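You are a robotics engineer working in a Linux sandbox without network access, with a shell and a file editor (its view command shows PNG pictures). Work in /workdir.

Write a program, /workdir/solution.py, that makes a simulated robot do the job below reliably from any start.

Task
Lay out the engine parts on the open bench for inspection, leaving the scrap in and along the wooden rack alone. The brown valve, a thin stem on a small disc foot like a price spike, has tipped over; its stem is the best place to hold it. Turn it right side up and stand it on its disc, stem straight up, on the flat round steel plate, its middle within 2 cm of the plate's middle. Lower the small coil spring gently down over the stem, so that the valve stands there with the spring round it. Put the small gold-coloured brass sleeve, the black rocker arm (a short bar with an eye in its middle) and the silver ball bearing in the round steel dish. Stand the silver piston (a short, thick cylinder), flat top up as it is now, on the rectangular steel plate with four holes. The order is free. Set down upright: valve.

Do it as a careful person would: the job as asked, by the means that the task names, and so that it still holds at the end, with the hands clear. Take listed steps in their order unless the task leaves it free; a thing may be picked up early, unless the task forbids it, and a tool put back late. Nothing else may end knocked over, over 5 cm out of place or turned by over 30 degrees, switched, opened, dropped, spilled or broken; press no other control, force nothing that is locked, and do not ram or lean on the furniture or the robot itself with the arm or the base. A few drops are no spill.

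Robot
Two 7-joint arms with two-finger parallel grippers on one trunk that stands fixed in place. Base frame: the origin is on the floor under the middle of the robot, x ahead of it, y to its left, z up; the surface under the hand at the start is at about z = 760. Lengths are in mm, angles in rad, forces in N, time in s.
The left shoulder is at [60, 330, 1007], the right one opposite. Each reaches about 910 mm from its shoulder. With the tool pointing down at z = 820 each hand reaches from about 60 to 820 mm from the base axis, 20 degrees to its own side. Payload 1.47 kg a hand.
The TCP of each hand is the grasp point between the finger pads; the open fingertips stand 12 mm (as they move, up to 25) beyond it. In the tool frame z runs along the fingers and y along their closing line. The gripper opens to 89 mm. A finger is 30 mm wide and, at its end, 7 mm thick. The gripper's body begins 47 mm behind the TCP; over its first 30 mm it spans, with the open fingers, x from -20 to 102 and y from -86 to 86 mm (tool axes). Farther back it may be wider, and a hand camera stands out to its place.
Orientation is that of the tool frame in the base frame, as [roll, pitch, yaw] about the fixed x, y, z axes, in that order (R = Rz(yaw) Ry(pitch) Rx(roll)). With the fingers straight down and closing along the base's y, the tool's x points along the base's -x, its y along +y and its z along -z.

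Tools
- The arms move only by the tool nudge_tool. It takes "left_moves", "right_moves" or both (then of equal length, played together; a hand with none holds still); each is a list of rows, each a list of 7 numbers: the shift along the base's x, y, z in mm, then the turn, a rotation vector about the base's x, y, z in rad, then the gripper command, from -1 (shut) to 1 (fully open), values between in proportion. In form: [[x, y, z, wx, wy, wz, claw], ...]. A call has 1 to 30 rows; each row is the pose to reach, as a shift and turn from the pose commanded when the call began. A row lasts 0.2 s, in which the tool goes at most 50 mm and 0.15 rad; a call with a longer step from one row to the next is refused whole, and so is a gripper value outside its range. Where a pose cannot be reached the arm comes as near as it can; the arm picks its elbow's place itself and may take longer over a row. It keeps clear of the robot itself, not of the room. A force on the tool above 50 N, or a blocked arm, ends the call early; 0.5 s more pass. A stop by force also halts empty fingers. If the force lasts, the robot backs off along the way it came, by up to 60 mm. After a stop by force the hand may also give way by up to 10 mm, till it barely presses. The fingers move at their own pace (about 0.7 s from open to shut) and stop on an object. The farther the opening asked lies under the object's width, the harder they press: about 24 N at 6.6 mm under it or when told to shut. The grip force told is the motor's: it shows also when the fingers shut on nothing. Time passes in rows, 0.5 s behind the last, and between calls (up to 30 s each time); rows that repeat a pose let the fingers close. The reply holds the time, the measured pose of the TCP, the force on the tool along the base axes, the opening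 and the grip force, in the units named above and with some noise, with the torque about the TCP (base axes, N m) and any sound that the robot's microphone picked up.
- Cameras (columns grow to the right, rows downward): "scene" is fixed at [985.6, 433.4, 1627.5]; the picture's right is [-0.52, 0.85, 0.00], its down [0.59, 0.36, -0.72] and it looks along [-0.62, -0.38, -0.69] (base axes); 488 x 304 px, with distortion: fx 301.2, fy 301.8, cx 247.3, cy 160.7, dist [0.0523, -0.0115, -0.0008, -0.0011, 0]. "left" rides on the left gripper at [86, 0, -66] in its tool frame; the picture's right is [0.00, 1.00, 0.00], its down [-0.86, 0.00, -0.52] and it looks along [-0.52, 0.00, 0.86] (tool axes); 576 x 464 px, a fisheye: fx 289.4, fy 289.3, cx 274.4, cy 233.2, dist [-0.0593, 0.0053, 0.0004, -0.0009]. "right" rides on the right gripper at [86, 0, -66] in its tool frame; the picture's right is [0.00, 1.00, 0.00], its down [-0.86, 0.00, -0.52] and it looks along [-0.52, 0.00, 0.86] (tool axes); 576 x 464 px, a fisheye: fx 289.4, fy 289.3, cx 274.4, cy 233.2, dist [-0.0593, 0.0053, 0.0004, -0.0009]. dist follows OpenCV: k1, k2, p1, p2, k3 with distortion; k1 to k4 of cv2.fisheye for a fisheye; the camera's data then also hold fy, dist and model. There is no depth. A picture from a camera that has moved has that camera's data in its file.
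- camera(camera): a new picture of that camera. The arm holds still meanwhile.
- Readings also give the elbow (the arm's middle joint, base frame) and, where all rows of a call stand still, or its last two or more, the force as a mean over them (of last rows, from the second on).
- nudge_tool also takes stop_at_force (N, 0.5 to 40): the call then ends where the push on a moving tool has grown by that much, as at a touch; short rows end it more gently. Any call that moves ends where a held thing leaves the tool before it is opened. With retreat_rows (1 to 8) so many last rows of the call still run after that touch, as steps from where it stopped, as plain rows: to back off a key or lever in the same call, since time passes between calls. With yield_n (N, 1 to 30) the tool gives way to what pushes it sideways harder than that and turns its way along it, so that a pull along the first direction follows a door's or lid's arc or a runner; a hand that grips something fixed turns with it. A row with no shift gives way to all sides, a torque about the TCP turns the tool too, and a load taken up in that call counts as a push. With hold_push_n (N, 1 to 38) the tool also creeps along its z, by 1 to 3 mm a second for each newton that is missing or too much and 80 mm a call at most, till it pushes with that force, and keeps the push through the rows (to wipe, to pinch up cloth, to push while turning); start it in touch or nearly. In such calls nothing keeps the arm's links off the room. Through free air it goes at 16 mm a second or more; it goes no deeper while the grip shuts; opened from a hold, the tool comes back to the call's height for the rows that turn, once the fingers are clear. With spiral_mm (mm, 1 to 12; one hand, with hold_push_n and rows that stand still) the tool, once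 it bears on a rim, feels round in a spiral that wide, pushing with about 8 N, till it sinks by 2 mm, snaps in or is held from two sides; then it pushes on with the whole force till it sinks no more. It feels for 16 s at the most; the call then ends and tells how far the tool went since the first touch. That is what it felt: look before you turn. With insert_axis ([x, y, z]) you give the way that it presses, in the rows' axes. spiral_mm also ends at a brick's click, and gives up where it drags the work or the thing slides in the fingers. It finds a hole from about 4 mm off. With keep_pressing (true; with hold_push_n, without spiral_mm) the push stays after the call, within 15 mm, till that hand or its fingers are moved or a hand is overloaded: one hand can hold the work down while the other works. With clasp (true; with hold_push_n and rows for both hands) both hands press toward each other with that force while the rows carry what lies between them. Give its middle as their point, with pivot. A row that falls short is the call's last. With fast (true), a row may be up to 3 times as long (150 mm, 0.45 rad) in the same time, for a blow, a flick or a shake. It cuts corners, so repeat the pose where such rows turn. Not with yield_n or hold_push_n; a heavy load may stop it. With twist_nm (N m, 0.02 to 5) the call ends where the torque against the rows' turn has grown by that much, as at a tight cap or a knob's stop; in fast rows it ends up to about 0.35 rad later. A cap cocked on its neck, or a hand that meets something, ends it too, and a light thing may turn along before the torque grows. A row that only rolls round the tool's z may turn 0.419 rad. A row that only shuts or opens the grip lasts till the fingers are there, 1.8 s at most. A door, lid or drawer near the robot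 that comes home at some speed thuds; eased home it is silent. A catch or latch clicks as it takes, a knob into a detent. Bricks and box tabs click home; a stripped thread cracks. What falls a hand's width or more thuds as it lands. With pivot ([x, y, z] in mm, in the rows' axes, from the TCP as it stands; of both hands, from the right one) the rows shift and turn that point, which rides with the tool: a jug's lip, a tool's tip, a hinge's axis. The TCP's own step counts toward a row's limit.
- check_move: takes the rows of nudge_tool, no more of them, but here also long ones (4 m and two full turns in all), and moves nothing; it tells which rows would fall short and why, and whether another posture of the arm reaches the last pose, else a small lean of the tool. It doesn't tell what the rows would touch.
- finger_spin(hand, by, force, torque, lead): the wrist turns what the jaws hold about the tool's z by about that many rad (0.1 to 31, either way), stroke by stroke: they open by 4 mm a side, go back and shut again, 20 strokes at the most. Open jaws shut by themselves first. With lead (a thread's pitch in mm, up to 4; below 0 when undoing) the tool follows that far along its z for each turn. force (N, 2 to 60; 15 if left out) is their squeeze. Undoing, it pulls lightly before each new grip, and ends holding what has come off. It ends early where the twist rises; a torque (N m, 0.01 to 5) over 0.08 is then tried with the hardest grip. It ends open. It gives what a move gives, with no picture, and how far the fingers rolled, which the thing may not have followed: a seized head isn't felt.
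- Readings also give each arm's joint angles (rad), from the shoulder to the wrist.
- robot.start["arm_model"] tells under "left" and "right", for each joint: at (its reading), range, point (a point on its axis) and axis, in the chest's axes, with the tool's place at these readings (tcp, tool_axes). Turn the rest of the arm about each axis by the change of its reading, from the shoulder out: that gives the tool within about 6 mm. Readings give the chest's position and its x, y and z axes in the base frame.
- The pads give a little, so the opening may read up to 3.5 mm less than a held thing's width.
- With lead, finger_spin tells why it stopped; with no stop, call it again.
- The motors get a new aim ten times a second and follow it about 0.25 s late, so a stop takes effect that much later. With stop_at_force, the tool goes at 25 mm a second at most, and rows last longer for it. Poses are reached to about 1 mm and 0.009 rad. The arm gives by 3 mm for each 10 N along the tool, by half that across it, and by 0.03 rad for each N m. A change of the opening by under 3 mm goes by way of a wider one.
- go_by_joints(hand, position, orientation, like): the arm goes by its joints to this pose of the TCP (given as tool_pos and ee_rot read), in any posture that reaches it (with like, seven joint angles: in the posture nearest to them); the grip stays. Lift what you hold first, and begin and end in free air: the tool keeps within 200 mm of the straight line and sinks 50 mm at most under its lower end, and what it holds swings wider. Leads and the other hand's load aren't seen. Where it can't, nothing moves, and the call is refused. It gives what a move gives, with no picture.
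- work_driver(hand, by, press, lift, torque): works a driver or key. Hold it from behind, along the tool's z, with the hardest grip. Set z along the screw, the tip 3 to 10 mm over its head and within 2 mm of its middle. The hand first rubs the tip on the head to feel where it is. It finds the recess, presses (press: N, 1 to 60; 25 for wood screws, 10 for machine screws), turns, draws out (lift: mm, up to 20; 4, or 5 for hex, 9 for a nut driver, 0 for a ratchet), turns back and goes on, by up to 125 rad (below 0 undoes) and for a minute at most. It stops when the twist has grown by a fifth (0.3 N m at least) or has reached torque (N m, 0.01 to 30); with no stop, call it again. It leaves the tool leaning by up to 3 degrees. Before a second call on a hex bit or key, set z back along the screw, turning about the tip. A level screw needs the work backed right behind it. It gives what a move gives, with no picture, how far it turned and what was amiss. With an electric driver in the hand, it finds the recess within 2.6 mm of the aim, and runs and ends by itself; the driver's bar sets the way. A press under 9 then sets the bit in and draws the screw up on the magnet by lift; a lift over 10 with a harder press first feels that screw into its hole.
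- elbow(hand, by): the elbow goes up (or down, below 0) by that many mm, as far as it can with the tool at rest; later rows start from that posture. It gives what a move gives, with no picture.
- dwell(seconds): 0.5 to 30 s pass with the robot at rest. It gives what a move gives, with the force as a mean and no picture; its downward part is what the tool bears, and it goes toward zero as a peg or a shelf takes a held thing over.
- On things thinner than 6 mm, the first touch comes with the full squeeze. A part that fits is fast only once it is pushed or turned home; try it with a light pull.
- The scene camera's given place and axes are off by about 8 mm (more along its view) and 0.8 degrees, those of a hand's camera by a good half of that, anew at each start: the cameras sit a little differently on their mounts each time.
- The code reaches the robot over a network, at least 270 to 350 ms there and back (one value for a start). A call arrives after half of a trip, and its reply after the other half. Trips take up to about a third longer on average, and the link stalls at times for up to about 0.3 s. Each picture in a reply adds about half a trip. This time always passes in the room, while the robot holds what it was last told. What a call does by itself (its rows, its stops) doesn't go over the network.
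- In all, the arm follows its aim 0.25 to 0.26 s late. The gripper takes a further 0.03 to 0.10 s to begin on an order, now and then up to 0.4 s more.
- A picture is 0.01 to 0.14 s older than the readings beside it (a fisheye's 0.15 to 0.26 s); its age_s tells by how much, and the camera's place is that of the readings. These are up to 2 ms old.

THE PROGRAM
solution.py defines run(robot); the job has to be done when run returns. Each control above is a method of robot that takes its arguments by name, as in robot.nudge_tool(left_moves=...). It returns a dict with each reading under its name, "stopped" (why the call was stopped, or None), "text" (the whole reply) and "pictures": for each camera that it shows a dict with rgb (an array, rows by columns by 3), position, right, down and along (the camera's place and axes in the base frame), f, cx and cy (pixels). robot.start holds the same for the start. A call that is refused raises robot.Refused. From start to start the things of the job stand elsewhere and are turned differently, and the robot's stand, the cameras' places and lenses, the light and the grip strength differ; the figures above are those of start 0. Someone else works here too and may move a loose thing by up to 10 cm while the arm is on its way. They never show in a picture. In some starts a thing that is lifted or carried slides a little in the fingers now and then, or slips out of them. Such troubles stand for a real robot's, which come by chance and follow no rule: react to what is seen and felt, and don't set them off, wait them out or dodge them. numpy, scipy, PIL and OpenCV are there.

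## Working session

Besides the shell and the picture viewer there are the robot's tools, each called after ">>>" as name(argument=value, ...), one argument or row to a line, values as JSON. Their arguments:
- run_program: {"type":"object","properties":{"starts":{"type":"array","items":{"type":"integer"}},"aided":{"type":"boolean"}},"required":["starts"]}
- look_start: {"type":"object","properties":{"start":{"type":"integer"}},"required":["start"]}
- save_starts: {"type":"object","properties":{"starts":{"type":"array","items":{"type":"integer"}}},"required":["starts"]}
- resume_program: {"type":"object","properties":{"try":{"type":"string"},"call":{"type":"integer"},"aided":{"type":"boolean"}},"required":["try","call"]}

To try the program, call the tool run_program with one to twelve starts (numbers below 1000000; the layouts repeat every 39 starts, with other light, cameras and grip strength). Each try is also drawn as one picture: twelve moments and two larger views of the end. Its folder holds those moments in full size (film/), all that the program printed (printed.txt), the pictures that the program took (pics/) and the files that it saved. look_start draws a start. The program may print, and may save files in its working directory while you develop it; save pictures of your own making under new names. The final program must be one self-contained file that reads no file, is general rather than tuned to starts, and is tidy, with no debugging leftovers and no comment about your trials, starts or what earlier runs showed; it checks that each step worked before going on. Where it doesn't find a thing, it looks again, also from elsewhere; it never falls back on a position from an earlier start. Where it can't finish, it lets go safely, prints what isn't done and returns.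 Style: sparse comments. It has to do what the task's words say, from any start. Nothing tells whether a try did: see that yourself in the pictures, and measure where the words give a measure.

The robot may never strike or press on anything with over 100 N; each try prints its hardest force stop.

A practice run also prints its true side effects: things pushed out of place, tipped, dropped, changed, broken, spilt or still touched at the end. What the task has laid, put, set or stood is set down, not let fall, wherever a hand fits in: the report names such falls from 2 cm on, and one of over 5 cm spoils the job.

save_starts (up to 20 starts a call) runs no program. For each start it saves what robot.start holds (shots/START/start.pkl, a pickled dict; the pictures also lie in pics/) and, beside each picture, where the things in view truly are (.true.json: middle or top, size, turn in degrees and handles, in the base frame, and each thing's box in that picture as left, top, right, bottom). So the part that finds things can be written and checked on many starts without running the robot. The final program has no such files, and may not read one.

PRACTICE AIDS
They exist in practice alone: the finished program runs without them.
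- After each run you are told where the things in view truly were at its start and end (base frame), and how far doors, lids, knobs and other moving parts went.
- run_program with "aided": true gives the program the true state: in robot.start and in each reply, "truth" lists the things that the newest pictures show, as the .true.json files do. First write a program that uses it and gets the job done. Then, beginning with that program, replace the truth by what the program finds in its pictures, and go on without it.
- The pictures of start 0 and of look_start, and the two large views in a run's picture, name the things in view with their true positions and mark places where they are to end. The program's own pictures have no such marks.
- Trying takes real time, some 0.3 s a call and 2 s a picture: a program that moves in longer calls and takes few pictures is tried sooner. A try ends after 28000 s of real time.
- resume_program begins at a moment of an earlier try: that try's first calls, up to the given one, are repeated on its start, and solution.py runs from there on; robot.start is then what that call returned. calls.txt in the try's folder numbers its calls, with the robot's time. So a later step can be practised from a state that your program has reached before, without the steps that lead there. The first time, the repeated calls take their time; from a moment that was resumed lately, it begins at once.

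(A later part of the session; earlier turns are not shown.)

View /workdir/runs/022_start235/film.png

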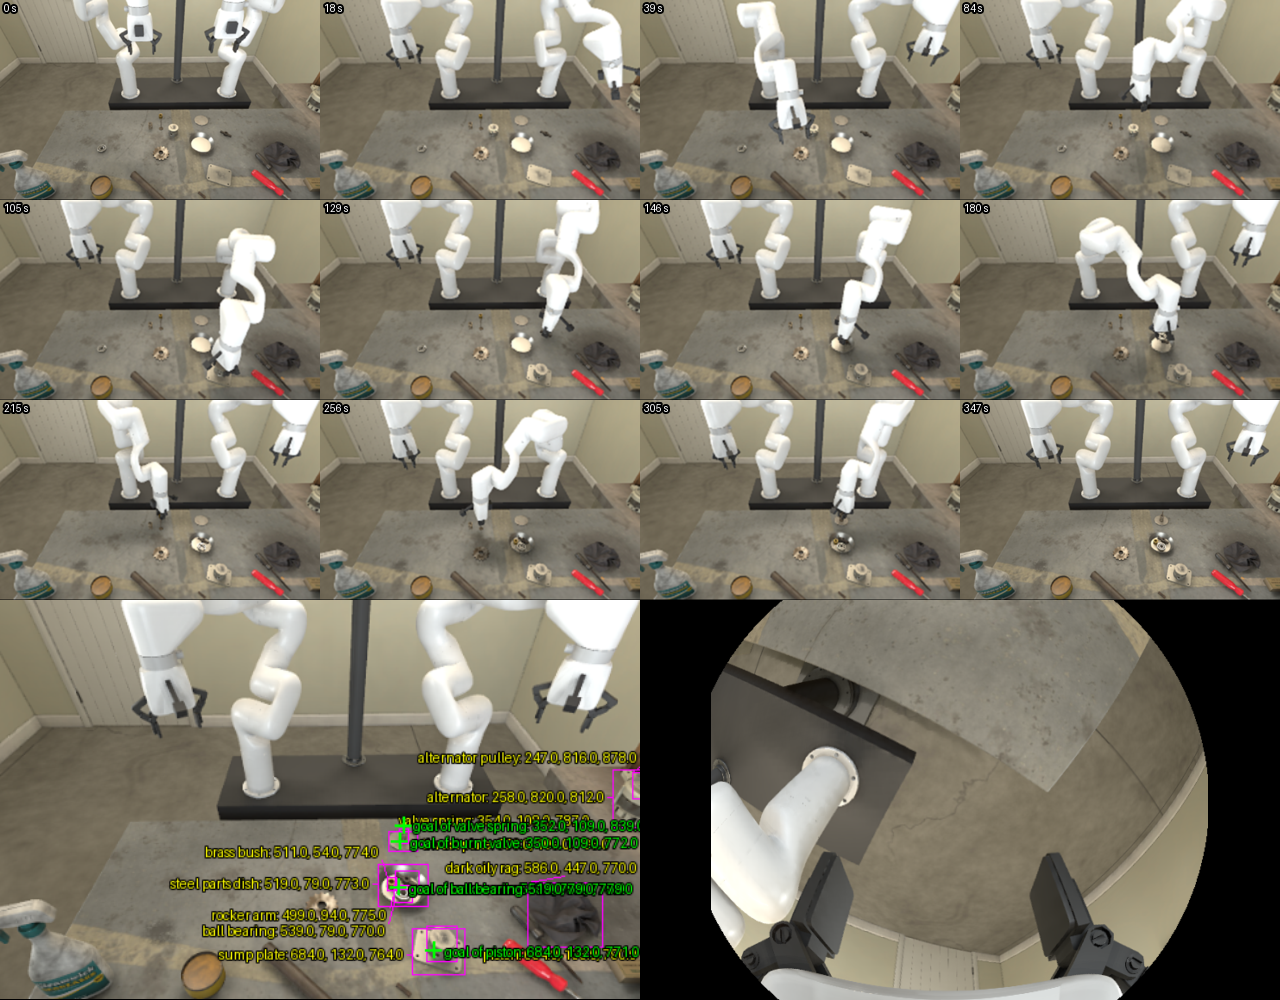

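View /workdir/view/s.png

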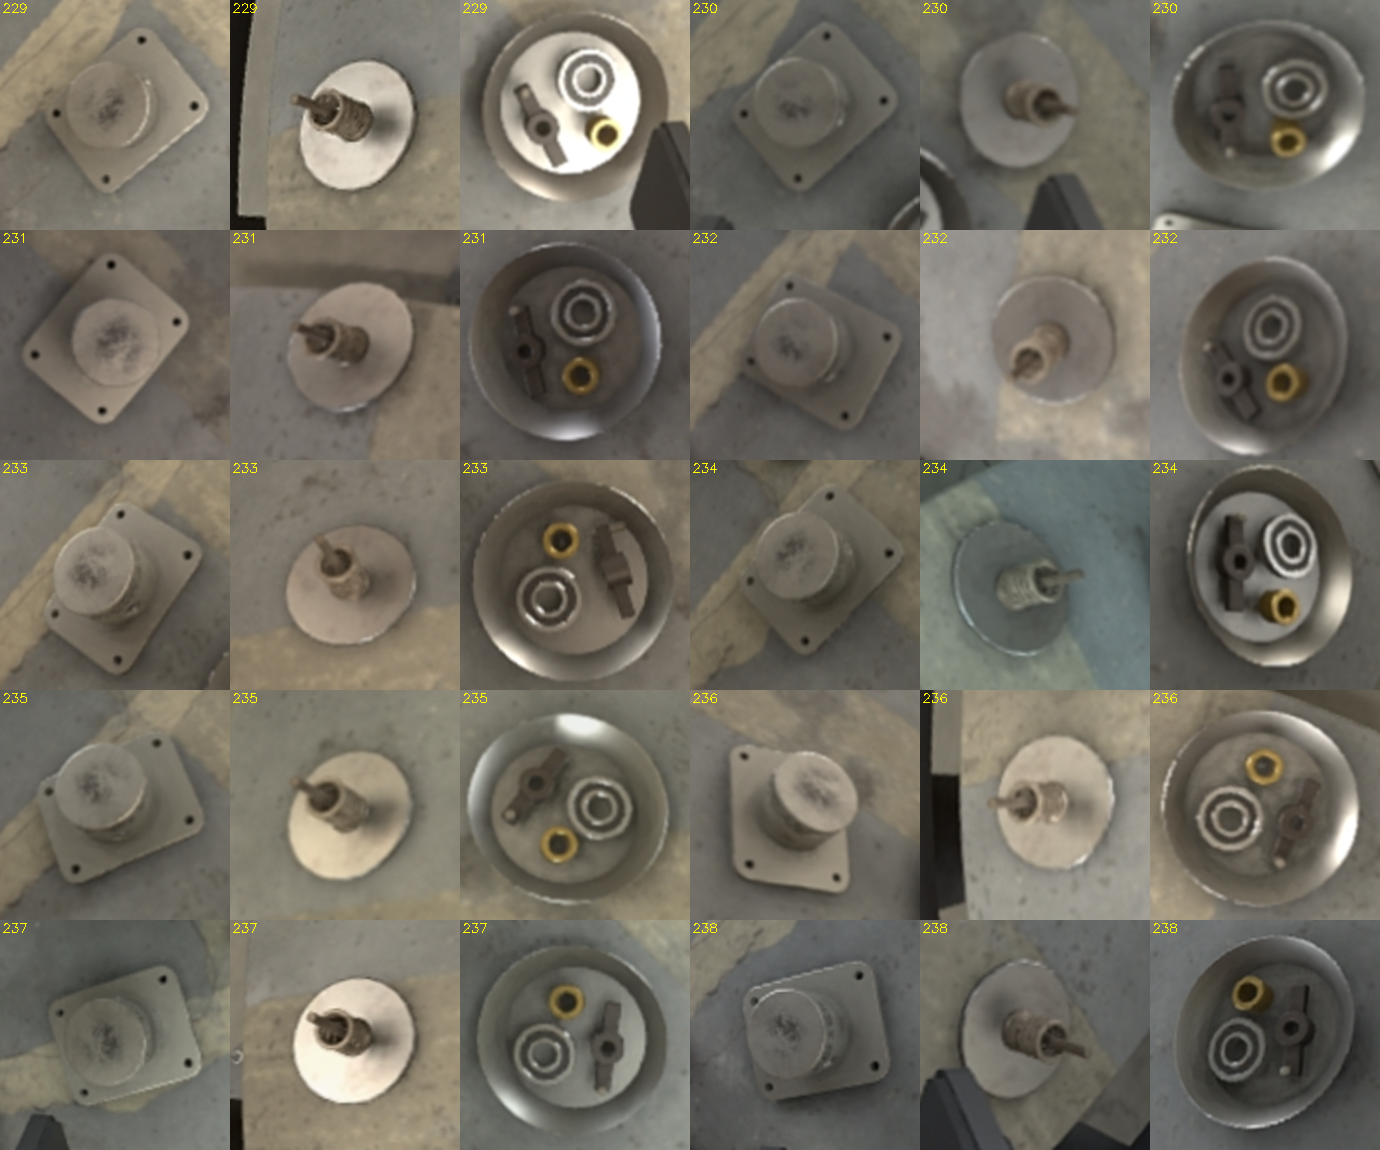

